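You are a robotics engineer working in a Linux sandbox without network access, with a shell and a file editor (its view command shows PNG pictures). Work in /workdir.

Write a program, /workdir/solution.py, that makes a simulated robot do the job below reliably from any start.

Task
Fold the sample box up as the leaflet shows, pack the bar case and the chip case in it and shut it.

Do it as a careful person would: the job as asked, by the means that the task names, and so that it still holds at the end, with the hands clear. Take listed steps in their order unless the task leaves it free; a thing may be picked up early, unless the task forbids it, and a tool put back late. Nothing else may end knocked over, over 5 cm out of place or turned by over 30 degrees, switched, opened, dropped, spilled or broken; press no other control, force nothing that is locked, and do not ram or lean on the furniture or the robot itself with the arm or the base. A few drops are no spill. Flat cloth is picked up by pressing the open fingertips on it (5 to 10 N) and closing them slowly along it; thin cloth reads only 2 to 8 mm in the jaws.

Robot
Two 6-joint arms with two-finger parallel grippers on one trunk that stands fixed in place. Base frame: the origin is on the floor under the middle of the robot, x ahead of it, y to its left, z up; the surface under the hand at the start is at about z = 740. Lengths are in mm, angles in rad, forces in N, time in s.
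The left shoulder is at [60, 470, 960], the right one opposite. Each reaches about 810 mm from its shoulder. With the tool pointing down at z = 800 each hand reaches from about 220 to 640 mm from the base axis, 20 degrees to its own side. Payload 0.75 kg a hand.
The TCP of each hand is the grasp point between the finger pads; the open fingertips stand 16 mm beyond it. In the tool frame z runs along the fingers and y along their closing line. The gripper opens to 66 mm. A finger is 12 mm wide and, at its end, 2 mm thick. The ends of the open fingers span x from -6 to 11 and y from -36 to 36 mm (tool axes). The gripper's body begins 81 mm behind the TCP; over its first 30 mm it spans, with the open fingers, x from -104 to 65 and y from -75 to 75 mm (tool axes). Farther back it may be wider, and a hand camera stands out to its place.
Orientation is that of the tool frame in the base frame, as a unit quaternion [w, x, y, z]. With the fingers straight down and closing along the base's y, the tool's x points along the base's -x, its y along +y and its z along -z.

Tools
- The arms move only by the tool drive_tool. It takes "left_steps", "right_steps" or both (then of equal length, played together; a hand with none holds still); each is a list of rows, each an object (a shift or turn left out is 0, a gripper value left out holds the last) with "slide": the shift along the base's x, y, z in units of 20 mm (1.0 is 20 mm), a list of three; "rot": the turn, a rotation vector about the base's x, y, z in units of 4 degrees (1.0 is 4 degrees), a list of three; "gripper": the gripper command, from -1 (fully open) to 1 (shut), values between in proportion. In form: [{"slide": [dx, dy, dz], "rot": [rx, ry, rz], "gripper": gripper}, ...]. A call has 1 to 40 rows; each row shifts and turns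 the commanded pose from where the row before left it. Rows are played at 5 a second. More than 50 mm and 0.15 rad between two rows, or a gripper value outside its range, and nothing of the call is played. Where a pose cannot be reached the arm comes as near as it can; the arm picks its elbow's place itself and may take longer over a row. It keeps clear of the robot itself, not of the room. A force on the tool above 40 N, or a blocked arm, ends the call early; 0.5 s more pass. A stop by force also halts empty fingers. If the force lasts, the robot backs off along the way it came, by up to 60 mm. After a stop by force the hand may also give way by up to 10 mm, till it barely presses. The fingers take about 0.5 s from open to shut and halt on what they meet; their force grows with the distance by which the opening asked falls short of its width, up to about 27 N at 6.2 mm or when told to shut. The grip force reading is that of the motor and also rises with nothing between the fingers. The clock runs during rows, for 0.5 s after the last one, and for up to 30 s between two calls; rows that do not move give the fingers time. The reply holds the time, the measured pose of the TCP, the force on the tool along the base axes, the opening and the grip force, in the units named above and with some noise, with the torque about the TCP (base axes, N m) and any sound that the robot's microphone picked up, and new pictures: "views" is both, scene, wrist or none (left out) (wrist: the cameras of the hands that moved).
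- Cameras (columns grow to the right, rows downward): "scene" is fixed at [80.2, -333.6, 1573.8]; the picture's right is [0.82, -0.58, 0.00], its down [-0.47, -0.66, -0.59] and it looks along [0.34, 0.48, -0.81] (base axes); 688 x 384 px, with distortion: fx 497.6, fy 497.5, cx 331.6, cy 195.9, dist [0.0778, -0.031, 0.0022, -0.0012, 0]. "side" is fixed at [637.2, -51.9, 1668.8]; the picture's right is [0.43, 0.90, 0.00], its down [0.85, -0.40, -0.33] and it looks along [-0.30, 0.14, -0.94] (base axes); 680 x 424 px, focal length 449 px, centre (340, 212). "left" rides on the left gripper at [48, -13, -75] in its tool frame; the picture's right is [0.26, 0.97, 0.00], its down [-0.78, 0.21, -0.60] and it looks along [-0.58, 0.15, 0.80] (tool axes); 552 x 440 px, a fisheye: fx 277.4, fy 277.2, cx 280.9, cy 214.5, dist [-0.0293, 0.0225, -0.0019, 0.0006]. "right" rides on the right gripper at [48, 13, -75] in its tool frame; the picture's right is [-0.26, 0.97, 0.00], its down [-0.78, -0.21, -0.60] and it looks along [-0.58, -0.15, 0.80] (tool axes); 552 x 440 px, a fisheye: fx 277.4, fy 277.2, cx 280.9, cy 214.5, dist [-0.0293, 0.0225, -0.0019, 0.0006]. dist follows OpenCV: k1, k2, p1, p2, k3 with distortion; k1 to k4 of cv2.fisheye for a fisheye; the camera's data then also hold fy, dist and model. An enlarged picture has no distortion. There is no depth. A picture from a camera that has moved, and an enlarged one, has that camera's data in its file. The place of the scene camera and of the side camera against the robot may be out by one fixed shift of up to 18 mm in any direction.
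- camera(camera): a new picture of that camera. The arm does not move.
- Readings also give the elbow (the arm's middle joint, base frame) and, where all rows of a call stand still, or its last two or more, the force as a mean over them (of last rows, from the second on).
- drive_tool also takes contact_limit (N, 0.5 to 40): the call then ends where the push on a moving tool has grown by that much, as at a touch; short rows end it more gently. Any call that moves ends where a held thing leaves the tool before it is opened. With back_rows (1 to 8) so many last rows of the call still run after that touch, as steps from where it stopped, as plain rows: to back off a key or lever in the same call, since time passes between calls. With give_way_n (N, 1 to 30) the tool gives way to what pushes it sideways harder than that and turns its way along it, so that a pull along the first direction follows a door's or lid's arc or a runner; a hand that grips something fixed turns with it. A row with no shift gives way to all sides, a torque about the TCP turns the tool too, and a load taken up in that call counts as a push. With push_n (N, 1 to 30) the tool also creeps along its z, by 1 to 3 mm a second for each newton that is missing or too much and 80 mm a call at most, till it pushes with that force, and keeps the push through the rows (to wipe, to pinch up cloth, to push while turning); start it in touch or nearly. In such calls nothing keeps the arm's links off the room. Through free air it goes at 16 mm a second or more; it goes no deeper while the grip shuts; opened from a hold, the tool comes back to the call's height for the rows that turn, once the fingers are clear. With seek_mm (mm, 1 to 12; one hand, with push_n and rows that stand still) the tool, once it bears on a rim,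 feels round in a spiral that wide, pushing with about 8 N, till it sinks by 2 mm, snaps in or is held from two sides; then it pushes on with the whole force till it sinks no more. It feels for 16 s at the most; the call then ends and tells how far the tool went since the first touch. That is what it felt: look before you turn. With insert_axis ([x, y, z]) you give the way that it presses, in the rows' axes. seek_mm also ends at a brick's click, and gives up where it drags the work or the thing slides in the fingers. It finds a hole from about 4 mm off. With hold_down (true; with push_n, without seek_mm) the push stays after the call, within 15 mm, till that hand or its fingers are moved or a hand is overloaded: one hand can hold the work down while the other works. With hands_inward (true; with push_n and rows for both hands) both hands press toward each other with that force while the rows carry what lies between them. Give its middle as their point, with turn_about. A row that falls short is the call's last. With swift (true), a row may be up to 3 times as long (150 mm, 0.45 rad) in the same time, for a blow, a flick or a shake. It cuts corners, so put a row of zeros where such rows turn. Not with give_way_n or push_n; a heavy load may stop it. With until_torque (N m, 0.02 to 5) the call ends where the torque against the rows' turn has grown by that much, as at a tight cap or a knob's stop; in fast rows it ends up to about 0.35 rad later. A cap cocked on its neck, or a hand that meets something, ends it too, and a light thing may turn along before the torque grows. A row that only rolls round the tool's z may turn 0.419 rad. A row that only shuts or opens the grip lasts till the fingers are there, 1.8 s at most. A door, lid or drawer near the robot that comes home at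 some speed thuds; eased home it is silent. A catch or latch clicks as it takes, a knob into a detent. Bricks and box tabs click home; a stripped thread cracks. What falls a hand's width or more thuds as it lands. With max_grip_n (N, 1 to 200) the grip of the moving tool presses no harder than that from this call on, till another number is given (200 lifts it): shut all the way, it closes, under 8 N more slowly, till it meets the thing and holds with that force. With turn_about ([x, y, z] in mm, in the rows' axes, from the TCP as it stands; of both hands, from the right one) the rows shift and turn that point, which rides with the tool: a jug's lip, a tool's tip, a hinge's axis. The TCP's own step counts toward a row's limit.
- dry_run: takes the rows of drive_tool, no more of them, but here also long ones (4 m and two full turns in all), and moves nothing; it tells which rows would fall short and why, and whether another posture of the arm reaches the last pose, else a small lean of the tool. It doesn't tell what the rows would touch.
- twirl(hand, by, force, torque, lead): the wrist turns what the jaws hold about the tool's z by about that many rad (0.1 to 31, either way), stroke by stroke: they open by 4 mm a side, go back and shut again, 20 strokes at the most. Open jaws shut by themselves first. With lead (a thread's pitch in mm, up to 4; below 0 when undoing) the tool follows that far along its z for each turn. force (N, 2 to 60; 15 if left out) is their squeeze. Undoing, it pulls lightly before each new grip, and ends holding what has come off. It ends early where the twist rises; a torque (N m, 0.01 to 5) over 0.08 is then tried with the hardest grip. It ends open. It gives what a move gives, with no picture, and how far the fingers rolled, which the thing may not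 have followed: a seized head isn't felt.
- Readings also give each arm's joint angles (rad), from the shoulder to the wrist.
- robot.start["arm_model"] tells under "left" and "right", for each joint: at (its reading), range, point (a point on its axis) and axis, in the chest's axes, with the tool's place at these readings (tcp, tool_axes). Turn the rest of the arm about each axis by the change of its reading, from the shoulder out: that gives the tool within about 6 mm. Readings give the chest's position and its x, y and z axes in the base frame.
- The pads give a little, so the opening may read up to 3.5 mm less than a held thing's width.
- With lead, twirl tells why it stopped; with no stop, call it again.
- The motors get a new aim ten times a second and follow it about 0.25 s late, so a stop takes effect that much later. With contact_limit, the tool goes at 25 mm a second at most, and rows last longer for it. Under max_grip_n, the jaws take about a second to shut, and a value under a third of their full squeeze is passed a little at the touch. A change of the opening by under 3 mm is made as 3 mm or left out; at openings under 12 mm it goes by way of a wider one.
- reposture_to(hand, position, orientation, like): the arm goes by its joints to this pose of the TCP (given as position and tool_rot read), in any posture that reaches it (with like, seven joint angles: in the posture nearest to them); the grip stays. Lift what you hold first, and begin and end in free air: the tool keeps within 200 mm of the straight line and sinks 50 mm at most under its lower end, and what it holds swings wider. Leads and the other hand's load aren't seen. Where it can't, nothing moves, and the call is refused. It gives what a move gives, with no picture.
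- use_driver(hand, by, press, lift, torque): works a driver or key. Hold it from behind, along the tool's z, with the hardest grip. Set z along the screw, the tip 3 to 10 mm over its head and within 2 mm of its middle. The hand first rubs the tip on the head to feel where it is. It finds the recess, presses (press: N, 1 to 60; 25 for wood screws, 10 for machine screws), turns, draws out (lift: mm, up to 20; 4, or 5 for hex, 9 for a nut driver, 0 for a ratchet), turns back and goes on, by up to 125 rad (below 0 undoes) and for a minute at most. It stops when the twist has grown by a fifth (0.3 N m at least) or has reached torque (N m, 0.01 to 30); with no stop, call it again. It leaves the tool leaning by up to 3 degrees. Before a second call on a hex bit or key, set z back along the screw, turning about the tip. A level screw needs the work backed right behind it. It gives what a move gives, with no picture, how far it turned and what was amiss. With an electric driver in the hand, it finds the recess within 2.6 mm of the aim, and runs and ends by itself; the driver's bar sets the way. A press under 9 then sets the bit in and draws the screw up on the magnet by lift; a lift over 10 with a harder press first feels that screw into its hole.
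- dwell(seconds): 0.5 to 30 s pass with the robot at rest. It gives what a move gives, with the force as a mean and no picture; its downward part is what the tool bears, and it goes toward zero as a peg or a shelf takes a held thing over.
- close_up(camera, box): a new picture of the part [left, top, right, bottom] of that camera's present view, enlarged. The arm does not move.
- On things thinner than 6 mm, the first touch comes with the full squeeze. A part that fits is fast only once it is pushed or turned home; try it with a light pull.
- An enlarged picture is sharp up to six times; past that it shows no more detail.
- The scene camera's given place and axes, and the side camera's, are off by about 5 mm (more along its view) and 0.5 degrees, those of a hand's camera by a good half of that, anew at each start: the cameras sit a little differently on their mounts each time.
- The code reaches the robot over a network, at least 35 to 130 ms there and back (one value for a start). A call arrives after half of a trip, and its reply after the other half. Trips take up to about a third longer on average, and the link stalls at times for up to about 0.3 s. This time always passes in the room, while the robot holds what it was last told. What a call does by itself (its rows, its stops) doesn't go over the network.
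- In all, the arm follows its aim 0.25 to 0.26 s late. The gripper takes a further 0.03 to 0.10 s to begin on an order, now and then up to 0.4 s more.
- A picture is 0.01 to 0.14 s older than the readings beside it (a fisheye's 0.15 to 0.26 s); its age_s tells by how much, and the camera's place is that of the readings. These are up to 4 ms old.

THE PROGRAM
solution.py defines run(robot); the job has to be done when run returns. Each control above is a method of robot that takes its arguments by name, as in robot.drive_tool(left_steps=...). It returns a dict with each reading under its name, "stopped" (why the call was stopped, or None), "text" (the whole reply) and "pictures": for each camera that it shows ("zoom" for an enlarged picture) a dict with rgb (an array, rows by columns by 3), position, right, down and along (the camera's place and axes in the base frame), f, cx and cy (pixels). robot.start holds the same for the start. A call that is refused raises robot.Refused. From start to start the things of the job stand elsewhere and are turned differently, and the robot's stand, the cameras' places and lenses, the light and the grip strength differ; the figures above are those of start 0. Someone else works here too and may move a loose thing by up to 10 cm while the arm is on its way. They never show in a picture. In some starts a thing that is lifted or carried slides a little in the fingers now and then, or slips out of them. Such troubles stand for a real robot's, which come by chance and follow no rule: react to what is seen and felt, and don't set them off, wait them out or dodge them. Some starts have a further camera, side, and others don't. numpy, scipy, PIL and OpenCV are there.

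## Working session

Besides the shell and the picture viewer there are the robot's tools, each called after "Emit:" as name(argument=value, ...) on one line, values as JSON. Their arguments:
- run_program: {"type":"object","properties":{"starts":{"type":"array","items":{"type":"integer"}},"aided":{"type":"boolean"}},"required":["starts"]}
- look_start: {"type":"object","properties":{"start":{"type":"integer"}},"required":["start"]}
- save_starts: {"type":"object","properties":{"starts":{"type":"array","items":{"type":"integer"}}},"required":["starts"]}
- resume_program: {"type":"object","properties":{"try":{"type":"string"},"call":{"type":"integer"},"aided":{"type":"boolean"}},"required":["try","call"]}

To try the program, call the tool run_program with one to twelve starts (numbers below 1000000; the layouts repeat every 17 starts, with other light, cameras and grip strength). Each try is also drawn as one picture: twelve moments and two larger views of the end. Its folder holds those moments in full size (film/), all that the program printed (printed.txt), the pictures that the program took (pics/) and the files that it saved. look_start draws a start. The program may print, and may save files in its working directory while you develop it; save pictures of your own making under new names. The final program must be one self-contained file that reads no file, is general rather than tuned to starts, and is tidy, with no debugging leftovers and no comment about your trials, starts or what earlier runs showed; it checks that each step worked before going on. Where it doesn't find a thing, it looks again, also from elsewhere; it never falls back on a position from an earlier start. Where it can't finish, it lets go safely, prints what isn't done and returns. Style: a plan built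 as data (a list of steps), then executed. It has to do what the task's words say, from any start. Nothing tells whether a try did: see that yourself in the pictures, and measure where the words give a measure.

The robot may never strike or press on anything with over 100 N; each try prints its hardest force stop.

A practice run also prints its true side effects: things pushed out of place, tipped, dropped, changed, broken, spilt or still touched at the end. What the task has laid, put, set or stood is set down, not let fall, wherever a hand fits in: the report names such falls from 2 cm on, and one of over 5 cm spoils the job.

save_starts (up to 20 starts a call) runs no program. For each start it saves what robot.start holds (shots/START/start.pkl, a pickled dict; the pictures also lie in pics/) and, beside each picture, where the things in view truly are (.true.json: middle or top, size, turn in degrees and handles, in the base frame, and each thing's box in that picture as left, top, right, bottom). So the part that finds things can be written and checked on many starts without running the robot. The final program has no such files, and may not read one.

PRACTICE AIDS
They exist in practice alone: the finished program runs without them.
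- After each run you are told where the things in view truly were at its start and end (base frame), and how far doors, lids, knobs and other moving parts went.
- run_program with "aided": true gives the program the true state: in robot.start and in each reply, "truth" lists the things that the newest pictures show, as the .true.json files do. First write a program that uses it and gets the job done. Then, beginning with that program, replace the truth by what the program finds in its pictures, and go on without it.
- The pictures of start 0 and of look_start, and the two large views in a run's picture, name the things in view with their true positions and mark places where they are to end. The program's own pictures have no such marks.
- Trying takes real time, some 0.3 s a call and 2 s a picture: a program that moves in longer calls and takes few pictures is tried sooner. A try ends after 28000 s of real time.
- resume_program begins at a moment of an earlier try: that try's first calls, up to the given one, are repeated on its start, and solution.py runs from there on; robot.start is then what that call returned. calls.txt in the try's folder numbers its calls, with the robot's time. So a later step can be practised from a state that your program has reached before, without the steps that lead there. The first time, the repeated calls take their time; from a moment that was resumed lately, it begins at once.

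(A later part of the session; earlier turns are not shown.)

```bash
cd /workdir && for s in 35 37 38 39 40; do echo "#### $s"; sed -n '/=== 18/,$p' runs/062_start$s/dev.txt | cut -c1-150 | head -42; done
```

```text
#### 35
=== 18 fold in the flap | call 550 t 1014
  [555]l sam 92/0 mv[-2.3 -2.1 -0.1] d[-3.2 -5.9 -1. ]
  [556]r sam 112/0 mv[-1.2  2.5  0.2] d[-4.4 -3.4 -0.8]
    [557]r pick:14 e[-6.5 -2.3 -4.1] F[-8 -2  1] w65.6/0.0
  [558]r chi 68/0 mv[ 1.   1.1 -0. ] d[-6.3 -4.7 -1. ]
    [559]r pick:20 e[ 0.  -1.  -1.1] F[1 0 2] w65.6/0.0
    [560]r pick:21 e[ 1.   1.4 -0.8] F[ 7  1 -4] w65.6/0.1
    [561]r pick:21 e[2.1 0.7 0.1] F[10  3 -4] w65.6/0.1
    [562]r pick:21 e[0.7 0.4 0.5] F[ 9  2 -4] w65.6/0.0
  [563]r chi 68/0 mv[-1.3 -0.9  0. ] d[-7.6 -5.7 -1. ]
    [564]r pick:23 e[-1.  -0.3  0.3] F[ 2 -1  4] w65.6/0.0
    [565]r pick:24 e[-1.  -0.3 -0.2] F[-1  1  9] w50.9/32.8
    [566]r put:3 e[ 2.  -1.9 -1.3] F[-1 -1 -7] w50.9/32.7
    [567]r put:5 e[ 2.2 -1.   1.2] F[ -8 -13  -1] w50.9/33.2
    [568]r put:6 e[-0.2  1.  -0.4] F[ 8 12 -2] w50.9/32.9
    [569]r put:6 e[-0.2  0.3 -1.6] F[ 7 11 -2] w50.9/33.2
    [570]r put:6 e[-0.5  0.  -2.4] F[ 8 13 -3] w50.9/33.3
    [571]r put:7 e[-0.1 -1.   4.1] F[2 3 2] w50.9/32.9
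    [572]r put:13 e[-0.2 -0.9  3.9] F[-6 -9  3] w60.8/0.2
    [573]r put:14 e[-0.6 -0.9  0.1] F[ 0  0 -4] w60.8/0.1
  [574] locate chip case 0.92 [347.6 -11.4  93.2]
=== 19 pack the chip case | call 575 t 1053
  [578]l sam 91/0 mv[-0.6 -1.1 -0.4] d[-5.  -4.5 -1.2]
  [579]r sam 110/0 mv[0.8 2.  0.5] d[-4.3 -2.5 -0.7]
    [580]r pick:14 e[-1.1  0.4 -0.4] F[1 1 4] w65.9/0.1
  [581]r bar 68/0 mv[ 0.2 -0.5 -0. ] d[-6.8 -1.8 -0.7]
    [582]r pick:20 e[-3.4 -2.2 -0.2] F[1 1 5] w65.9/0.0
    [583]r pick:21 e[ 0.8 -0.9 -0.2] F[-6 -4  3] w65.9/0.0
    [584]r pick:21 e[2.4 0.4 0.9] F[ 7  2 -5] w65.9/0.0
    [585]r pick:21 e[-0.7  0.2  1.9] F[ 8  2 -5] w65.9/0.1
  [586]r bar 68/0 mv[-0.5 -0.6  0. ] d[-7.3 -2.4 -0.7]
    [587]r pick:23 e[-2.   0.1 -1.1] F[2 1 4] w65.9/0.0
    [588]r pick:24 e[-0.3 -1.2 -1. ] F[5 2 0] w49.0/33.4
    [589]r put:3 e[ 1.8  1.6 -0.1] F[ 0 -2 -7] w49.0/33.5
    [590]r put:5 e[ 4.5 -0.4 -2.4] F[ -9 -13  -1] w49.0/33.2
    [591]r put:6 e[-0.  -1.  -5.9] F[10 15 -2] w49.0/33.0
    [592]r put:6 e[-1.2  0.9 -1.1] F[ 9 13 -2] w49.0/32.9
    [593]r put:6 e[-2.  -0.2 -0.8] F[ 9 14 -3] w49.0/32.7
    [594]r put:7 e[-0.5 -0.9  3.1] F[2 3 2] w49.0/32.9
    [595]r put:13 e[-0.7 -0.6  2.5] F[ -8 -11   2] w58.9/0.0
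    [596]r put:14 e[-0.5  0.2  2.2] F[-1 -1 -5] w58.9/0.0
  [597] locate bar case 0.95 [343.8 -10.5   3.3]
#### 37
=== 18 fold in the flap | call 492 t 918
  [497]l sam 80/0 mv[-1.2  1.5 -0. ] d[4.4 1.8 0.3]
  [498]r sam 125/0 mv[-0.1 -3.1  0.3] d[ 4.2 -1.3  0.6]
    [499]r pick:14 e[-1.2 -0.6 -2.8] F[-6 -2  2] w65.8/0.1
  [500]r chi 68/0 mv[2.4 0.6 0.1] d[ 7.5 -0.3 -0.1]
    [501]r pick:20 e[-2.2 -0.7 -0.6] F[1 0 3] w65.8/0.0
    [502]r pick:21 e[ 0.3  0.1 -0.1] F[-7 -3  2] w65.8/0.0
  [503]r chi 68/0 mv[-1.8  0.2 -0.1] d[ 5.7 -0.1 -0.2]
    [504]r pick:23 e[-1.5 -0.6  0.2] F[2 0 3] w65.8/0.0
    [505]r pick:24 e[-0.8 -0.2  0.1] F[-7 -2  2] w50.8/32.9
    [506]r put:3 e[ 1.4  0.6 -0.8] F[ 0 -1 -6] w50.8/32.8
    [507]r put:5 e[ 2.3 -1.1  1. ] F[ -8 -12   0] w50.8/33.6
    [508]r put:6 e[-0.2 -1.5 -6.7] F[11 14 -3] w50.8/33.0
    [509]r put:6 e[-1.1  0.9 -2.2] F[10 13 -3] w50.8/32.9
    [510]r put:6 e[ 0.4  0.4 -1.1] F[10 14 -3] w50.8/33.2
    [511]r put:7 e[-1.4 -0.8  6.3] F[1 1 3] w50.8/32.7
    [512]r put:13 e[-0.3  1.3  6.7] F[-4 -6  2] w60.8/0.2
    [513]r put:14 e[0.5 0.7 2. ] F[ 0  0 -5] w60.8/0.0
  [514] locate chip case 0.88 [361.2  -4.3  91.6]
=== 19 pack the chip case | call 515 t 954
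  [518]l sam 84/0 mv[-0.1  1.4 -0.7] d[ 4.1  0.  -0.1]
  [519]r sam 118/0 mv[ 0.5 -1.   0.8] d[ 4.6 -1.   0.7]
    [520]r pick:14 e[-3.4 -1.3 -0.2] F[-1  1  4] w65.8/0.1
  [521]r bar 68/0 mv[0.9 0.8 0. ] d[ 6.9  1.  -0.1]
    [522]r pick:20 e[-1.  -1.3 -0.8] F[1 0 4] w65.8/0.0
    [523]r pick:21 e[ 0.5  0.4 -0.6] F[-5 -3  2] w65.8/0.0
    [524]r pick:21 e[2.7 1.4 2. ] F[ 0 -1 -6] w65.8/0.1
    [525]r pick:21 e[-1.7 -0.8 -0.6] F[ 2 -1  4] w65.8/0.0
  [526]r bar 68/0 mv[-0.8 -0.3 -0. ] d[ 6.1  0.7 -0.2]
    [527]r pick:23 e[-0.9 -0.4  0.2] F[2 1 4] w65.8/0.0
    [528]r pick:24 e[ 0.3  0.3 -0. ] F[-5 -2  5] w49.0/33.4
    [529]r put:3 e[2.4 1.7 1.7] F[ 0  0 -6] w49.0/33.4
    [530]r put:5 e[ 1.7  0.7 -0.6] F[ -8 -12   0] w48.8/33.4
    [531]r put:6 e[ 0.  -0.4 -1.7] F[ 9 12 -2] w48.8/33.2
    [532]r put:6 e[-0.2 -0.8 -3.2] F[ 7 10 -3] w48.8/33.2
    [533]r put:6 e[-0.5 -1.1 -3. ] F[10 13 -3] w48.8/32.6
    [534]r put:7 e[1.  1.1 8.3] F[ 2  2 10] w48.8/33.2
pack the bar case: the bar case is caught on the way down
  [543]l sam 77/0 mv[ 0.5 -0.7 -0.5] d[ 5.4 -1.6  0.2]
  [544]r sam 124/0 mv[0.3 0.8 0.5] d[ 5.6 -0.8  0.7]
  [545]l sam 71/0 mv[ 0.1 -0.4 -0.3] d[ 5.7 -1.1  0.4]
  [546]r sam 112/0 mv[-0.3 -0.   0.2] d[ 5.4 -1.1  0.6]
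#### 38
=== 18 fold in the flap | call 458 t 858
  [463]l sam 117/0 mv[ 1.3 -1.6  0.5] d[ 4.9 -2.5  0.2]
  [464]r sam 118/0 mv[-1.3  2.2 -0.1] d[ 3.6 -0.3  0. ]
    [465]r pick:14 e[-0.1 -2.8 -2.2] F[-8  0  2] w66.0/0.0
  [466]r chi 68/0 mv[ 1.3  0.2 -0. ] d[ 3.8 -0.6  0.2]
    [467]r pick:20 e[-1.  -1.2 -1.1] F[2 0 3] w66.0/0.1
    [468]r pick:21 e[-0.7  0.1 -1.3] F[ 5  0 -4] w66.0/0.1
    [469]r pick:21 e[-0.8  0.4 -1.2] F[ 5  0 -4] w66.0/0.1
    [470]r pick:21 e[-0.8  0.4 -1.1] F[ 4  0 -6] w66.0/0.0
  [471]r chi 68/0 mv[-2.1 -0.9 -0.1] d[ 1.7 -1.5  0.1]
    [472]r pick:23 e[0.7 0.1 3. ] F[2 1 4] w66.0/0.1
    [473]r pick:24 e[2.2 1.1 2.5] F[-7 -2  3] w51.1/23.2
    [474]r put:3 e[2.9 0.2 0.9] F[-1  0 -4] w51.1/22.8
    [475]r put:5 e[2.2 0.5 3.2] F[ -8 -12  -1] w51.1/22.7
    [476]r put:6 e[-0.6  0.3  0.1] F[0 2 2] w51.1/22.8
    [477]r put:7 e[-0.3 -0.9  2. ] F[1 1 6] w51.1/22.8
    [478]r put:13 e[-0.4 -2.  -0.8] F[-6 -7  2] w61.0/0.0
    [479]r put:14 e[ 1.1 -0.1 -5.3] F[-1 -1 -5] w61.0/0.0
  [480] locate chip case 0.88 [360.5  -4.4  92. ]
=== 19 pack the chip case | call 481 t 894
  [484]l sam 119/0 mv[ 1.3 -1.5  0.2] d[ 4.8 -1.9  0.2]
  [485]r sam 112/0 mv[-1.7  0.6 -0.1] d[ 3.1 -1.3  0.1]
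    [486]r pick:14 e[-2.1 -0.5 -1.7] F[0 2 4] w66.0/0.1
  [487]r bar 68/0 mv[1.1 0.3 0.1] d[4. 0. 0.]
    [488]r pick:20 e[-1.1 -0.8 -0.9] F[2 0 4] w66.0/0.0
    [489]r pick:21 e[-0.4  0.3  0.7] F[ 1  0 -8] w66.0/0.0
    [490]r pick:21 e[0.6 0.6 1.5] F[ 5  2 -4] w66.0/0.1
    [491]r pick:21 e[ 0.  -0.  -0.7] F[2 0 4] w66.0/0.1
  [492]r bar 68/0 mv[-0.5 -0.1  0.2] d[ 3.5 -0.   0.2]
    [493]r pick:23 e[-0.2 -0.5  0.2] F[2 1 4] w66.0/0.0
    [494]r pick:24 e[-0.3 -0.5 -0.6] F[ 4  0 12] w49.0/23.3
    [495]r put:3 e[3.1 0.4 1.5] F[ 0  0 -7] w49.0/23.0
    [496]r put:5 e[ 1.8  1.  -0.5] F[ -9 -13   0] w49.0/23.3
    [497]r put:6 e[-1.  -1.7 -6.5] F[ 9 14 -2] w49.0/22.7
    [498]r put:6 e[-1.2 -1.8 -5. ] F[ 2  4 -4] w49.0/22.6
    [499]r put:6 e[ 0.4 -0.5  0.3] F[ 9 14 -3] w49.0/22.8
    [500]r put:7 e[1.1 0.  5.9] F[2 4 2] w49.0/22.8
    [501]r put:13 e[0.9 0.  5.9] F[-3 -4  0] w59.1/0.0
    [502]r put:14 e[2.1 0.9 2.5] F[ 0 -1 -5] w59.1/0.1
  [503] locate bar case 0.91 [356.3  -9.2   2.2]
=== 20 pack the bar case | call 504 t 925
  [507]l sam 119/0 mv[ 1.9 -1.2  0.3] d[ 5.2 -2.4  0.4]
#### 39
=== 18 fold in the flap | call 518 t 921
  [523]l sam 114/0 mv[-3.2 -2.5 -0.5] d[-5.2 -4.1 -0.9]
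  [524]r sam 122/0 mv[1.  1.3 0.8] d[-4.2 -2.8 -0.1]
  [526]r sam 58/0 mv[ 0.9  0.4 -0.2] d[-3.3 -2.4 -0.4]
    [531]r press:7 e[-2.6 -1.9  0.8] F[ 5  4 13] w11.5/0.5
    [532]r slide:8 e[ 2.6 -9.5  0.5] F[ -8 -16  13] w11.5/0.0
  [536]l sam 83/0 mv[ 3.9 -3.5 -0.5] d[-4.1 -5.5 -0.9]
  [537]r sam 128/0 mv[-0.4  2.   0.4] d[-4.5 -3.5 -0.4]
    [538]r pick:14 e[-2.1 -2.4 -0.1] F[1 1 4] w66.0/0.1
  [539]r chi 68/0 mv[ 2.1  1.5 -0. ] d[-4.6  1.3 -0.4]
    [540]r pick:20 e[-2.1  0.1 -0.2] F[2 0 4] w66.0/0.1
    [541]r pick:21 e[-0.3  0.3 -1.3] F[-6 -2  3] w66.0/0.0
    [542]r pick:21 e[1.4 0.2 0.8] F[ 6  1 -4] w66.0/0.1
    [543]r pick:21 e[0.7 0.3 0.5] F[ 8  2 -5] w66.0/0.0
  [544]r chi 68/0 mv[-1.9 -1.1  0.2] d[-6.5  0.2 -0.2]
    [545]r pick:23 e[-1.7 -0.7 -1.9] F[3 3 4] w66.0/0.0
    [546]r pick:24 e[1.4 0.9 0.7] F[2 1 1] w50.9/30.8
    [547]r put:3 e[ 1.7 -0.5  1.4] F[ 0 -1 -6] w50.9/30.9
    [548]r put:5 e[ 2.5 -1.4 -1.1] F[ -9 -13   0] w50.9/31.1
    [549]r put:6 e[ 0.1  0.2 -3.9] F[ 9 15 -2] w50.9/31.4
    [550]r put:6 e[-1.1 -0.  -3.8] F[ 6 10 -3] w50.9/31.2
    [551]r put:6 e[0.6 0.7 2.1] F[-2 -3 -5] w50.9/30.5
    [552]r put:7 e[-0.5 -1.4  3.4] F[3 2 2] w50.9/31.1
    [553]r put:13 e[-0.4 -1.8  2.2] F[ -8 -12   2] w61.0/0.1
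    [554]r put:14 e[ 0.1 -1.1 -0.7] F[ 0  0 -5] w61.0/0.1
  [555] locate chip case 0.91 [361.8  -1.3  92.6]
=== 19 pack the chip case | call 556 t 979
  [559]l sam 82/1 mv[ 0.9 -1.5 -0.1] d[-3.4 -4.9 -0.5]
  [560]r sam 129/0 mv[-0.6  0.6  0.1] d[-4.  -4.2 -0.5]
    [561]r pick:14 e[-2.4 -4.  -4.3] F[-8 -2  1] w66.0/0.1
  [562]r bar 85/0 mv[ 0.7 -0.1 -0. ] d[-6.8 -4.1 -0.7]
    [563]r pick:20 e[-1.6 -0.4  0.1] F[ 3 -1  4] w66.0/0.0
    [564]r pick:21 e[-1.8 -0.6  0.5] F[ 1  0 -3] w66.0/0.0
    [565]r pick:21 e[-1.4 -0.4  0.5] F[-2 -1 -3] w66.0/0.0
    [566]r pick:21 e[-0.1 -0.2  0.8] F[ 1  0 -3] w66.0/0.0
  [567]r bar 68/0 mv[-0.8 -0.3  0. ] d[-7.6 -4.4 -0.6]
    [568]r pick:23 e[-0.4  0.1 -1.4] F[-2  0  2] w66.0/0.0
    [569]r pick:24 e[ 0.9 -0.  -1. ] F[6 1 0] w49.0/31.0
    [570]r put:3 e[ 4.5  1.9 -1.9] F[-2  0 -6] w49.0/31.0
    [571]r put:5 e[ 3.7 -0.6  0.8] F[ -8 -14  -1] w49.0/30.7
    [572]r put:6 e[-0.2  0.2 -5. ] F[ 9 16 -2] w49.0/31.1
    [573]r put:6 e[ 0.7  0.2 -1.8] F[11 15 -2] w49.0/31.0
#### 40
=== 18 fold in the flap | call 461 t 844
  [466]l sam 82/0 mv[-1.9  0.1 -0.6] d[5.6 0.3 0.2]
  [467]r sam 128/0 mv[-0.3 -3.1  0.4] d[ 5.3 -2.8  0.6]
    [468]r pick:14 e[-3.7 -0.6 -2.2] F[-8  0  2] w65.8/0.1
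  [469]r chi 68/0 mv[ 0.1  0.6 -0. ] d[ 6.4 -2.6 -0.4]
    [470]r pick:20 e[-2.  -0.1  0.2] F[ 2 -1  3] w65.8/0.1
    [471]r pick:21 e[-1.6  0.2  0.1] F[ 2  0 -4] w65.8/0.1
    [472]r pick:21 e[ 0.5 -0.4  0.1] F[ 4  1 -3] w65.8/0.1
  [473]r chi 68/0 mv[-0.7  0.2  0.1] d[ 5.7 -2.5 -0.3]
    [474]r pick:23 e[ 0.6 -0.3 -1. ] F[1 0 3] w65.8/0.2
    [475]r pick:24 e[ 0.8 -0.2 -1.3] F[6 1 0] w51.1/21.4
    [476]r put:3 e[ 5.   0.8 -3.4] F[-1 -1 -5] w51.1/20.9
    [477]r put:5 e[ 4.1 -0.   0.7] F[ -9 -15  -2] w51.1/21.0
    [478]r put:6 e[-1.8 -1.3 -6.9] F[10 14 -2] w51.1/21.0
    [479]r put:6 e[-0.5  0.1 -0.5] F[-1 -1 -5] w51.1/21.4
    [480]r put:7 e[ 0.5 -1.3  4.6] F[1 3 3] w51.1/20.7
    [481]r put:13 e[1.4 0.1 4.5] F[ -8 -12   3] w61.0/0.1
    [482]r put:14 e[ 2.7 -0.7  0.1] F[ 1  0 -5] w61.0/0.1
  [483] locate chip case 0.92 [360.1  -3.   92.6]
=== 19 pack the chip case | call 484 t 880
  [487]l sam 82/0 mv[ 0.   2.  -0.3] d[ 5.1 -1.   0.3]
  [488]r sam 125/0 mv[-0.  -1.9  0.3] d[ 5.1 -2.9  0.6]
    [489]r pick:14 e[-4.6 -1.7 -2.4] F[0 1 5] w66.0/0.1
  [490]r bar 68/0 mv[1.2 0.8 0.1] d[7.4 0.4 0.6]
    [491]r pick:20 e[-1.7 -0.3 -0.6] F[2 1 4] w66.0/0.0
    [492]r pick:21 e[2.6 1.4 2.2] F[-1 -2 -7] w66.0/0.1
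    [493]r pick:21 e[-0.7  1.1  0.5] F[2 1 3] w66.0/0.1
    [494]r pick:21 e[-1.9 -0.6 -1. ] F[1 2 4] w66.0/0.1
  [495]r bar 68/0 mv[-0.7 -0.1 -0. ] d[6.8 0.4 0.6]
    [496]r pick:23 e[ 0.  -0.4  0.2] F[2 1 5] w66.0/0.0
    [497]r pick:24 e[ 0.9 -0.2  1.5] F[ 3  1 -1] w49.2/20.7
    [498]r put:3 e[4.  1.  2.7] F[ 0  0 -8] w49.2/20.9
    [499]r put:5 e[ 4.2 -0.1 -0.1] F[ -9 -14   0] w49.2/21.3
    [500]r put:6 e[-0.4 -1.1 -5.9] F[11 16 -2] w49.2/21.2
    [501]r put:6 e[-0.6 -0.8 -2.2] F[ 9 14 -2] w49.2/21.1
    [502]r put:6 e[-1.1  0.  -0.9] F[ 6  9 -3] w49.2/20.5
    [503]r put:7 e[-0.1  1.1  6.8] F[2 4 2] w49.0/20.5
    [504]r put:13 e[1.2 3.2 6.5] F[ -9 -12   2] w59.1/0.0
    [505]r put:14 e[1.8 0.1 0.9] F[ 0 -1 -6] w59.1/0.1
  [506] locate bar case 0.92 [356.3   1.2   2.6]
=== 20 pack the bar case | call 507 t 911
  [510]l sam 83/0 mv[ 0.1  2.  -0.5] d[ 5.5 -0.8  0.2]
```

```bash
cd /workdir && for s in 35 37 38 39; do echo "#### $s"; sed -n '/=== 20/,$p' runs/062_start$s/dev.txt | cut -c1-130 | head -58; done
```

```text
#### 35
=== 20 pack the bar case | call 598 t 1084
  [601]l sam 91/0 mv[-1.4 -1.1 -0.6] d[-5.6 -3.6 -1.3] f=48/51
  [602]r sam 108/0 mv[0.6 0.1 0.6] d[-5.  -3.5 -0.7]
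  [604]r sam 112/0 mv[ 3.6  2.3 -0.7] d[-1.4 -1.3 -1.4] fw=87/90 nw=97/96
    [607]r press:7 e[ 0.7  0.8 -0.6] F[-10  -5  22] w56.0/0.1
  [609]l sam 207/0 mv[ 0.3 -2.9  0.3] d[-1.1 -4.1 -1. ] bw=38/39 f=52/51
    [610]l shut:16 e[2.  0.8 3. ] F[ 6 -5  1] w0.0/23.9
    [611]l shut:17 e[-0.9  1.7 -7.3] F[-4  5  4] w0.0/24.5
    [612]l shut:18 e[ 0.8  1.5 -0.3] F[-5  8  4] w0.0/23.7
    [613]l shut:19 e[ 1.3 -1.8  0.5] F[-1  2 -4] w0.0/24.0
    [614]l shut:20 e[1.1 2.3 1.8] F[-6 10  2] w0.0/23.8
    [615]l shut:21 e[-1.5 -1.3  3.3] F[-6 12  1] w63.7/0.0
    [616]l shut:23 e[-0.5 -0.3  0.4] F[0 0 4] w63.7/0.1
    [617]l shut:24 e[1.7 1.4 1.7] F[-5 10  2] w64.0/0.4
       box 353 -7 741 3.0 0 bw=83 fbe=90 ffe=91 fs=90 fw=94 f=74 fw=90 iw=85 lid=58 ns=90 nw=96 wt=94
    [619]l shut:25 e[1.2 0.7 6.3] F[ 0 -3  3] w60.2/0.4
       box 353 -7 741 3.0 0 f=95
    [621]l shut:26 e[ 1.3  0.6 15.6] F[ 3 -8 14] w64.0/1.0
       box 353 -7 741 3.0 0 bw=87 f=99
    [623]l shut:27 e[ 1.5  6.9 13.3] F[-3  5 17] w65.9/7.6
       box 353 -7 741 3.0 0 bw=91 fbe=95 f=103 lid=54
shut the box: the lid is caught on the way down
    [625]l let_go:9 e[ 2.4  6.4 11.5] F[-11  30  19] w65.9/7.7
  [633]l sam 81/0 mv[-1.1 -0.7 -0.8] d[-3.1 -3.8 -0.8] bw=50/48 lid=28/30 f=60/59
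  [634]r sam 116/0 mv[-0.6 -0.   0.2] d[-3.7 -3.8 -0.6] bw=48/48 lid=28/30 f=63/59
  [635]l sam 80/0 mv[-0.1  0.6 -0.6] d[-3.9 -3.3 -1.2]
  [636]r sam 116/0 mv[0.  0.1 0.7] d[-3.8 -3.1 -0.6]
  [638]r sam 122/0 mv[ 1.7 -0.2 -0.6] d[-2.2 -3.3 -1.2]
    [643]r press:7 e[ 1.2  0.4 -1.5] F[ 0  1 15] w56.0/0.1
  [645]l sam 159/3 mv[ 1.9 -2.9  0.2] d[-0.2 -5.2 -1. ] bw=48/48 f=57/59
    [646]l shut:16 e[ 3.3 -2.6 -0.4] F[ 7 -6  1] w0.0/24.6
    [647]l shut:17 e[-2.9  5.2 -4.9] F[-6  4  5] w0.0/24.7
    [648]l shut:18 e[ 2.8 -0.4  1.5] F[-5  7  5] w0.0/25.3
    [649]l shut:19 e[ 2.4 -2.5 -1.8] F[ 0  2 -4] w0.0/24.6
    [650]l shut:20 e[0.2 0.2 5.2] F[-5  7  2] w0.0/24.6
    [651]l shut:21 e[-3.4  0.4  0.5] F[-6 11 -1] w64.0/0.2
    [652]l shut:23 e[-0.7 -0.9 -0.2] F[-6  9  2] w64.0/0.0
    [653]l shut:23 e[-0.   0.  -0.6] F[ 3 -5 -2] w64.0/0.1
    [654]l shut:24 e[3.1 3.6 3. ] F[-6 13  2] w64.0/1.0
       box 354 -10 741 3.0 0 bw=82 fbe=90 f=78 lid=57
    [656]l shut:25 e[2.8 1.3 6.3] F[ 2 -6  3] w60.2/0.7
       box 354 -10 741 3.0 0 f=98
    [658]l shut:26 e[2.6 3.7 2.7] F[  6 -14   4] w64.0/0.0
       box 354 -10 741 3.0 0 bw=86 f=99 lid=74
    [660]l shut:27 e[ 2.6  8.2 -1.3] F[ 4 -7  4] w65.0/3.3
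       box 354 -10 742 3.0 0 bw=90 f=111 lid=71
    [662]r shut:31 e[ 1.7 -0.5 -0.8] F[ 0 -2 -6] w56.0/0.2
    [663]r shut:32 e[ 0.  -0.3 -0.3] F[ 6  3 -6] w56.0/0.0
    [664]l shut:33 e[ 2.3  7.4 -0.8] F[-4  7 10] w64.0/0.0
       box 354 -13 741 3.0 0 bw=88 f=85 lid=95
    [667]l shut:35 e[-1.3  1.7 -5.3] F[ 0  2 -6] w64.0/0.1
    [668]l shut:36 e[-0.3  1.  -4.4] F[-1  2 -5] w64.0/0.0
  [674]l sam 112/0 mv[ 0.3 -3.3 -0.1] d[-0.9 -5.5 -1. ] bw=88/88 lid=92/94 f=88/86
  [675]l sam 112/0 mv[ 0.1 -0.8 -0. ] d[-0.8 -6.3 -1.1] lid=92/94
=== 21 shut the box | call 677 t 1227
#### 37
=== 20 pack the bar case | call 569 t 1023
  [572]l sam 74/0 mv[ 0.  -0.6 -0.3] d[ 5.7 -1.7  0.3]
  [573]r sam 124/0 mv[0.1 0.3 0.3] d[ 5.8 -1.4  0.6]
  [575]r sam 111/0 mv[-0.8  1.5 -0.4] d[5.  0.2 0.2] nw=96/95
    [579]r press:7 e[ 1.5 -1.4 -0.2] F[ 4  4 18] w56.0/0.0
  [581]l sam 228/0 mv[ 0.9 -1.3  0.1] d[ 5.9 -1.1  0.3] bw=41/42
    [582]l shut:16 e[-1.7 -0.2  1. ] F[ 7 -4  1] w0.0/26.1
    [583]l shut:17 e[ 0.5  3.1 -4.8] F[-5  4  4] w0.0/25.9
    [584]l shut:18 e[1.4 1.7 0.2] F[-5  6  4] w0.0/26.0
    [585]l shut:19 e[ 2.5 -0.4 -0.3] F[ 1  2 -5] w0.0/25.9
    [586]l shut:20 e[0.3 0.3 2.6] F[-4  9  2] w0.0/25.5
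    [587]l shut:21 e[-2.4  0.3  2. ] F[-5 11  0] w64.0/0.5
    [588]l shut:23 e[-1.9 -0.8  1.1] F[-6  8  3] w63.8/0.1
    [589]l shut:23 e[-0.2  0.2 -0.9] F[ 0 -1  5] w63.8/0.0
    [590]l shut:23 e[ 0.   1.1 -2.1] F[  7 -11   0] w63.6/0.1
    [591]l shut:24 e[2.4 1.2 3.1] F[-7 11  1] w64.0/0.5
       box 361 -12 742 1.0 0 bw=88 fbe=91 fs=90 fw=93 f=93 fw=90 iw=84 lid=46 nbe=90 ns=90 nw=95 wt=95
    [593]l shut:25 e[2.5 1.8 9. ] F[ 0 -1  3] w60.8/0.6
       box 361 -12 741 1.0 0 bw=81 f=101 lid=56
    [595]l shut:26 e[ 2.9  1.4 12.8] F[ 4 -9  9] w63.4/0.2
       box 361 -12 741 1.0 0 bw=84 fbe=89 f=96 lid=62
    [597]l shut:27 e[ 3.   5.1 10.8] F[ 0  3 13] w66.0/0.5
       box 361 -12 741 1.0 0 bw=90 f=104 lid=54
    [599]r shut:31 e[-0.3 -4.1 -7.2] F[-1 -3 -9] w56.0/0.1
    [600]r shut:32 e[-0.4 -0.4 -1.2] F[ 6  4 -7] w56.0/0.1
    [601]l shut:33 e[1.8 3.2 4.4] F[-2  1 11] w65.6/0.0
       box 362 -14 741 1.0 0 f=29 lid=86
    [604]l shut:35 e[ 0.9  0.6 -2.3] F[ 1 -3 -4] w66.0/0.0
    [605]l shut:36 e[ 0.  -1.1 -4.5] F[ 1  0 -5] w66.0/0.0
  [611]l sam 97/48 mv[ 0.2 -4.  -0.2] d[4.9 6.9 0.3] bw=0/38 lid=90/40 f=88/41 nbe=93/89 BAD
shut the box: the sample box is not as it was
  [615]l sam 123/0 mv[-0.3 -6.  -1.5] d[ 4.6  0.9 -1.3] bw=35/38 lid=44/40 f=40/41
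  [616]r sam 121/0 mv[ 1.  -1.9  1.1] d[ 5.6 -1.  -0.1] bw=35/38 lid=39/40 f=43/41
  [617]l sam 104/0 mv[-1.3  2.1 -1.4] d[ 4.3  1.2 -1.5]
  [618]r sam 121/0 mv[ 1.  -1.8  1.5] d[ 5.3 -0.6 -0. ] fbe=97/89
  [620]r sam 67/0 mv[ 0.2 -0.3  0. ] d[ 5.5 -0.9 -0. ]
    [621]r approach:4 e[ 5.8  9.6 27.9] F[-1 -3 24] w12.4/0.1
    [622]r approach:5 e[ 6.1 10.  27.6] F[ 7 12 29] w12.4/0.0
    [623]r approach:5 e[ 5.7  9.4 27.8] F[11 16 30] w12.4/0.0
    [624]r approach:5 e[ 5.   8.6 27.8] F[ 7 11 31] w12.4/0.1
   STOP[625] stopped in row 3 (right hand): the force on the tool passed its limit at 50 N (the readings are from
    [625]r press:7 e[0. 0. 0.] F[ 0 -2  4] w12.6/0.7
shut the box: stopped in row 3 (right hand): the force on the tool passed its limit at 50 N (the readings are from after the stop)
  [631]l sam 118/0 mv[-0.1  1.  -0.7] d[ 5.4  0.1 -0.7] bw=37/38 lid=41/40 f=39/41
  [632]r sam 123/0 mv[ 0.7 -0.2  0.7] d[ 6.1 -0.1 -0. ] bw=36/38 lid=38/40 f=43/41
  [633]l sam 119/0 mv[-0.6  0.8 -0.7] d[ 5.4  0.7 -0.7]
  [634]r sam 123/0 mv[ 0.5 -0.8  0.9] d[ 5.9 -0.1  0.2]
  [636]r sam 69/0 mv[ 0.1 -0.8  0. ] d[ 6.  -0.9  0.2]
    [637]r approach:4 e[ 4.2  7.  27.8] F[ -9 -11  25] w12.0/1.2
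    [638]r approach:5 e[ 4.5  7.5 27.8] F[ -8 -10  25] w11.8/0.5
    [639]r approach:5 e[ 4.7  7.7 27.7] F[ 1  2 28] w11.6/0.3
    [640]r approach:5 e[ 4.7  7.5 27.6] F[ 1  2 31] w11.6/0.6
   STOP[641] stopped in row 3 (right hand): the force on the tool passed its limit at 46 N (the readings are from
    [641]r press:7 e[0. 0. 0.] F[-2 -2  5] w11.6/0.8
shut the box: stopped in row 3 (right hand): the force on the tool passed its limit at 46 N (the readings are from after the stop)
  [647]l sam 115/0 mv[-0.2  1.1 -0.8] d[ 5.7 -0.8 -0.6] bw=37/38 lid=41/40 f=40/41
  [648]r sam 122/0 mv[ 0.2 -1.   0.8] d[ 5.9 -1.7  0.2] bw=37/38 lid=39/40 f=43/41
  [649]l sam 115/0 mv[-0.   1.  -0.8] d[ 5.9 -0.7 -0.7]
#### 38
=== 20 pack the bar case | call 504 t 925
  [507]l sam 119/0 mv[ 1.9 -1.2  0.3] d[ 5.2 -2.4  0.4]
  [508]r sam 112/0 mv[-1.5  1.3 -0.2] d[ 3.7 -1.1  0.2]
  [510]r sam 115/0 mv[-1.7 -0.5 -0.9] d[ 2.  -1.6 -0.7]
    [512]r press:7 e[ 0.2 -1.2 -1.1] F[-7 -2 18] w56.4/0.7
  [514]l sam 206/0 mv[1.4 0.2 0. ] d[ 3.4 -1.4 -0.7] bw=42/43
    [515]l shut:16 e[-0.2 -0.6  4. ] F[ 7 -4  0] w0.0/16.8
    [516]l shut:17 e[-2.2  2.1 -7.5] F[-4  4  4] w0.0/16.4
    [517]l shut:18 e[ 2.1  0.9 -1. ] F[-6  7  2] w0.0/16.4
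    [518]l shut:19 e[ 4.6 -0.7  1.7] F[-1  3 -4] w0.0/16.7
    [519]l shut:20 e[1.3 1.2 1.3] F[-4  8  3] w0.0/16.1
    [520]l shut:21 e[-3.6 -0.2  0.5] F[-5 11  0] w63.9/0.2
    [521]l shut:23 e[-2.5 -1.4 -0.5] F[-8 11  0] w63.9/0.2
    [522]l shut:23 e[-1.6 -1.  -0.6] F[  6 -11   0] w63.9/0.2
    [523]l shut:23 e[-0.9 -0.3 -0.5] F[  5 -11   0] w63.9/0.1
    [524]l shut:24 e[4.5 2.5 4.2] F[-8 11  2] w64.2/0.6
       box 358 -9 741 1.0 0 bw=82 ffe=90 fs=90 fw=92 f=75 fw=90 iw=86 lid=56 nfe=90 ns=90 nw=94 wt=94
    [526]l shut:25 e[4.5 2.  6.3] F[ 2 -7  3] w60.5/0.3
       box 358 -9 741 1.0 0 f=98
    [528]l shut:26 e[ 4.2  4.1 13.2] F[ 4 -8  8] w64.4/0.8
       box 358 -9 741 1.0 0 bw=84 f=93 lid=62
    [530]l shut:27 e[ 4.5  7.8 11.2] F[ 1 -1 12] w66.0/4.2
       box 358 -9 741 1.0 0 bw=90 f=101 lid=54
    [532]r shut:31 e[ 0.8 -3.2 -7. ] F[-3 -4 -9] w56.4/0.6
    [533]r shut:32 e[-0.7  0.7 -0.4] F[ 6  4 -7] w55.9/0.0
    [534]l shut:33 e[2.7 4.1 4. ] F[ 3 -5 13] w63.7/0.1
       box 360 -13 741 2.0 0 f=31 lid=86
    [537]l shut:35 e[ 2.4  1.6 -1.2] F[ 2 -2 -4] w64.4/0.3
    [538]l shut:36 e[ 2.2  0.9 -2.1] F[-1  1 -4] w64.2/0.0
  [544]l sam 97/50 mv[ 2.1 -3.9  0.1] d[ 1.4  3.6 -0.7] wt=84/94 iw=95/86 bw=0/38 lid=90/39 f=88/39 nbe=93/89 BAD
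shut the box: the sample box is not as it was
  [548]l sam 118/0 mv[ 2.2 -6.4 -0.9] d[ 3.5 -2.9 -1.6] bw=30/38 lid=49/39 f=37/39
  [549]r sam 118/0 mv[-0.4  1.6  1.2] d[ 3.1 -1.3 -0.4] bw=35/38 lid=39/39 f=42/39 fbe=97/89
  [550]l sam 98/0 mv[-0.8  2.2 -1. ] d[ 2.3  0.9 -1.4]
  [551]r sam 120/0 mv[ 0.6 -0.7  1. ] d[ 2.9  0.1 -0.4]
  [553]r sam 119/0 mv[-1.7 -1.1 -0.4] d[ 1.2 -0.9 -0.8]
    [558]r press:7 e[ 1.  -1.1 -1.8] F[ 4  5 16] w55.9/0.1
  [560]l sam 209/9 mv[ 2.6 -1.   0.1] d[ 2.7 -1.9 -0.7] bw=39/40 f=37/39
    [561]l shut:16 e[-0.3 -0.2  4.2] F[ 6 -4  1] w0.0/15.4
    [562]l shut:17 e[-0.8  1.9 -7. ] F[-5  4  5] w0.0/16.5
    [563]l shut:18 e[ 2.4  1.9 -1. ] F[-6  8  4] w0.0/15.5
    [564]l shut:19 e[ 3.2 -1.   1.2] F[-1  2 -5] w0.0/16.2
    [565]l shut:20 e[ 3.4 -0.7 11.9] F[-8 15 10] w0.0/15.2
    [566]l shut:21 e[0.3 3.1 2.2] F[-4 11  5] w64.4/0.1
    [567]l shut:23 e[0.2 0.8 0.4] F[-3 10  6] w64.9/0.9
    [568]l shut:23 e[ 0.2 -0.7 -0.6] F[ 4 -2  8] w64.4/0.1
    [569]l shut:23 e[-1.8  0.3 -2.6] F[ 6 -8  1] w64.4/0.1
    [570]l shut:24 e[-1.6 -1.8  5.4] F[-6 12  7] w64.6/0.4
       box 361 -16 741 1.0 0 bw=82 f=71 lid=57 nw=92
    [572]l shut:25 e[-1.  -2.1  8.7] F[ 2 -5  9] w57.5/1.8
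       box 361 -16 741 1.0 0 f=95
    [574]l shut:26 e[-2.9  1.2  0.6] F[  6 -13   5] w63.9/0.1
       box 361 -16 741 1.0 0 bw=86 f=99 lid=74 nw=94
    [576]l shut:27 e[-2.8  5.7 -4.4] F[ 3 -3  6] w65.3/3.2
       box 361 -16 741 1.0 0 bw=90 f=111
    [578]r shut:31 e[ 0.4 -1.  -2.2] F[-2 -3 -4] w55.9/0.1
    [579]r shut:32 e[-2.9  0.6 -1. ] F[ 6  3 -7] w55.9/0.0
    [580]l shut:33 e[-4.6  2.3 -2.7] F[-2  2 14] w63.7/0.0
#### 39
=== 20 pack the bar case | call 579 t 1010
  [582]l sam 83/0 mv[ 0.4 -0.5 -0.1] d[-3.6 -4.8 -0.5]
  [583]r sam 126/0 mv[-0.6  0.8  0. ] d[-4.2 -4.  -0.5]
  [585]r sam 119/0 mv[ 1.   2.8 -0.6] d[-3.3 -1.2 -1.1]
    [588]r press:7 e[ 1.6 -1.2 -0.3] F[-4 -2 17] w55.9/0.0
  [590]l sam 219/0 mv[ 0.8 -2.2  0.4] d[-2.5 -3.4 -0.7] bw=40/42
    [591]l shut:16 e[-0.8 -1.4  3.6] F[ 7 -4  0] w0.0/23.9
    [592]l shut:17 e[-3.   3.9 -6.9] F[-6  4  4] w0.0/24.4
    [593]l shut:18 e[3.  1.3 0. ] F[-5  7  4] w0.0/23.6
    [594]l shut:19 e[ 4.3 -0.5  1.7] F[-1  2 -4] w0.0/24.1
    [595]l shut:20 e[1.8 0.6 1.8] F[-5 10  2] w0.0/23.5
    [596]l shut:21 e[-3.2 -0.   1.7] F[-6 12  1] w63.8/0.0
    [597]l shut:23 e[-2.2  0.1 -0.8] F[-1  0  5] w63.8/0.0
    [598]l shut:23 e[-0.4 -0.2 -1.7] F[ 5 -7 -1] w64.1/0.3
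    [599]l shut:23 e[-0.3  0.5 -0.7] F[-1  2 -4] w64.1/0.4
    [600]l shut:24 e[2.8 0.8 4.2] F[-6 11  1] w64.1/0.7
       box 366 0 742 3.0 1 bw=82 ffe=90 fs=90 fw=94 f=75 fw=90 iw=84 lid=57 nfe=90 ns=90 nw=95 wt=95
    [602]l shut:25 e[2.6 0.4 8.7] F[ 3 -5  3] w60.2/0.5
       box 366 0 742 3.0 0 f=95
    [604]l shut:26 e[ 2.6  1.3 15.1] F[ 2 -7 12] w64.3/2.0
       box 366 0 741 3.0 0 bw=84 f=88 lid=62
    [606]l shut:27 e[ 3.3  4.5 14. ] F[ 0  3 15] w65.8/5.8
       box 367 -1 742 3.0 0 bw=90 f=97 lid=54
shut the box: the lid is caught on the way down
    [608]l let_go:9 e[ 3.5  4.4 12.1] F[-6 17 17] w65.8/6.5
  [616]l sam 85/0 mv[-2.7 -2.7 -0.4] d[-4.3 -1.1 -1.1] bw=52/48 lid=26/31 f=58/56
  [617]r sam 124/0 mv[ 1.  -0.7  0.3] d[-3.3 -1.8 -0.7] bw=48/48 lid=29/31 f=58/56
  [618]l sam 86/0 mv[-1.5 -0.1 -1.1] d[-4.8 -1.9 -1.9]
  [619]r sam 125/0 mv[1.6 0.8 1. ] d[-3.2 -1.2 -0.9]
  [621]r sam 119/0 mv[ 0.4  0.5 -0.7] d[-2.9 -0.7 -1.6] fbe=96/91
    [624]r press:7 e[ 2.3 -1.4 -1. ] F[-3  0 16] w55.9/0.1
  [627]l sam 155/0 mv[ 1.4 -3.2  0.6] d[-1.4 -3.9 -1. ] bw=48/48 f=54/56
    [628]l shut:16 e[ 1.6 -2.1  4.2] F[ 8 -5  1] w0.0/23.9
    [629]l shut:17 e[-2.   3.3 -8.5] F[-5  4  5] w0.0/24.1
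    [630]l shut:18 e[2.7 1.8 0. ] F[-5  8  4] w0.0/24.3
    [631]l shut:19 e[ 2.8 -1.1  1.5] F[-1  2 -5] w0.0/24.2
    [632]l shut:20 e[0.  0.4 1.9] F[-5  7  2] w0.0/24.3
    [633]l shut:21 e[-2.4  1.2  1. ] F[-6 11  0] w64.3/0.0
    [634]l shut:23 e[-1.1 -0.2 -0.6] F[-6 11  2] w64.3/0.2
    [635]l shut:23 e[ 0.3  0.3 -0.6] F[ 2 -5 -2] w64.3/0.1
    [636]l shut:24 e[2.4 0.8 5.2] F[-4  8  3] w64.3/0.6
       box 365 -5 742 2.0 1 bw=82 f=75 lid=57
    [638]l shut:25 e[2.4 1.3 7.4] F[ 2 -6  2] w60.7/0.8
       box 365 -5 742 2.0 0 f=99
    [640]l shut:26 e[ 2.5  2.  15.2] F[ 2 -8 10] w64.6/1.8
       box 365 -5 741 2.0 0 bw=85 f=94 lid=61
    [642]l shut:27 e[ 3.2  6.2 13.6] F[-1  3 14] w66.0/5.8
       box 366 -6 742 2.0 0 bw=91 f=101 lid=54
shut the box: the lid is caught on the way down
    [644]l let_go:9 e[ 3.6  5.8 11.7] F[-10  21  18] w66.0/5.7
  [653]l sam 84/0 mv[-2.7 -3.9 -1.1] d[-3.1 -0.8 -0.1] bw=51/49 lid=29/32 f=60/58 nw=96/94
  [654]r sam 123/0 mv[ 0.  -0.5  0.1] d[-3.1 -1.3 -0. ] bw=48/49 lid=31/32 f=60/58
  [655]l sam 83/0 mv[-1.  -0.5 -0.7] d[-4.1 -1.8 -0.7]
  [656]r sam 123/0 mv[0.2 0.5 0.7] d[-3.9 -1.3  0. ]
  [658]r sam 121/0 mv[ 0.4  0.5 -0.6] d[-3.5 -0.9 -0.6]
    [663]r press:7 e[ 0.9 -1.2 -0.4] F[-5 -1 18] w55.9/0.1
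  [665]l sam 150/1 mv[ 2.1 -2.6  0.7] d[-1.4 -3.4 -1. ] bw=48/48
    [666]l shut:16 e[2.4 1.6 2.2] F[ 7 -5  0] w0.0/24.1
```

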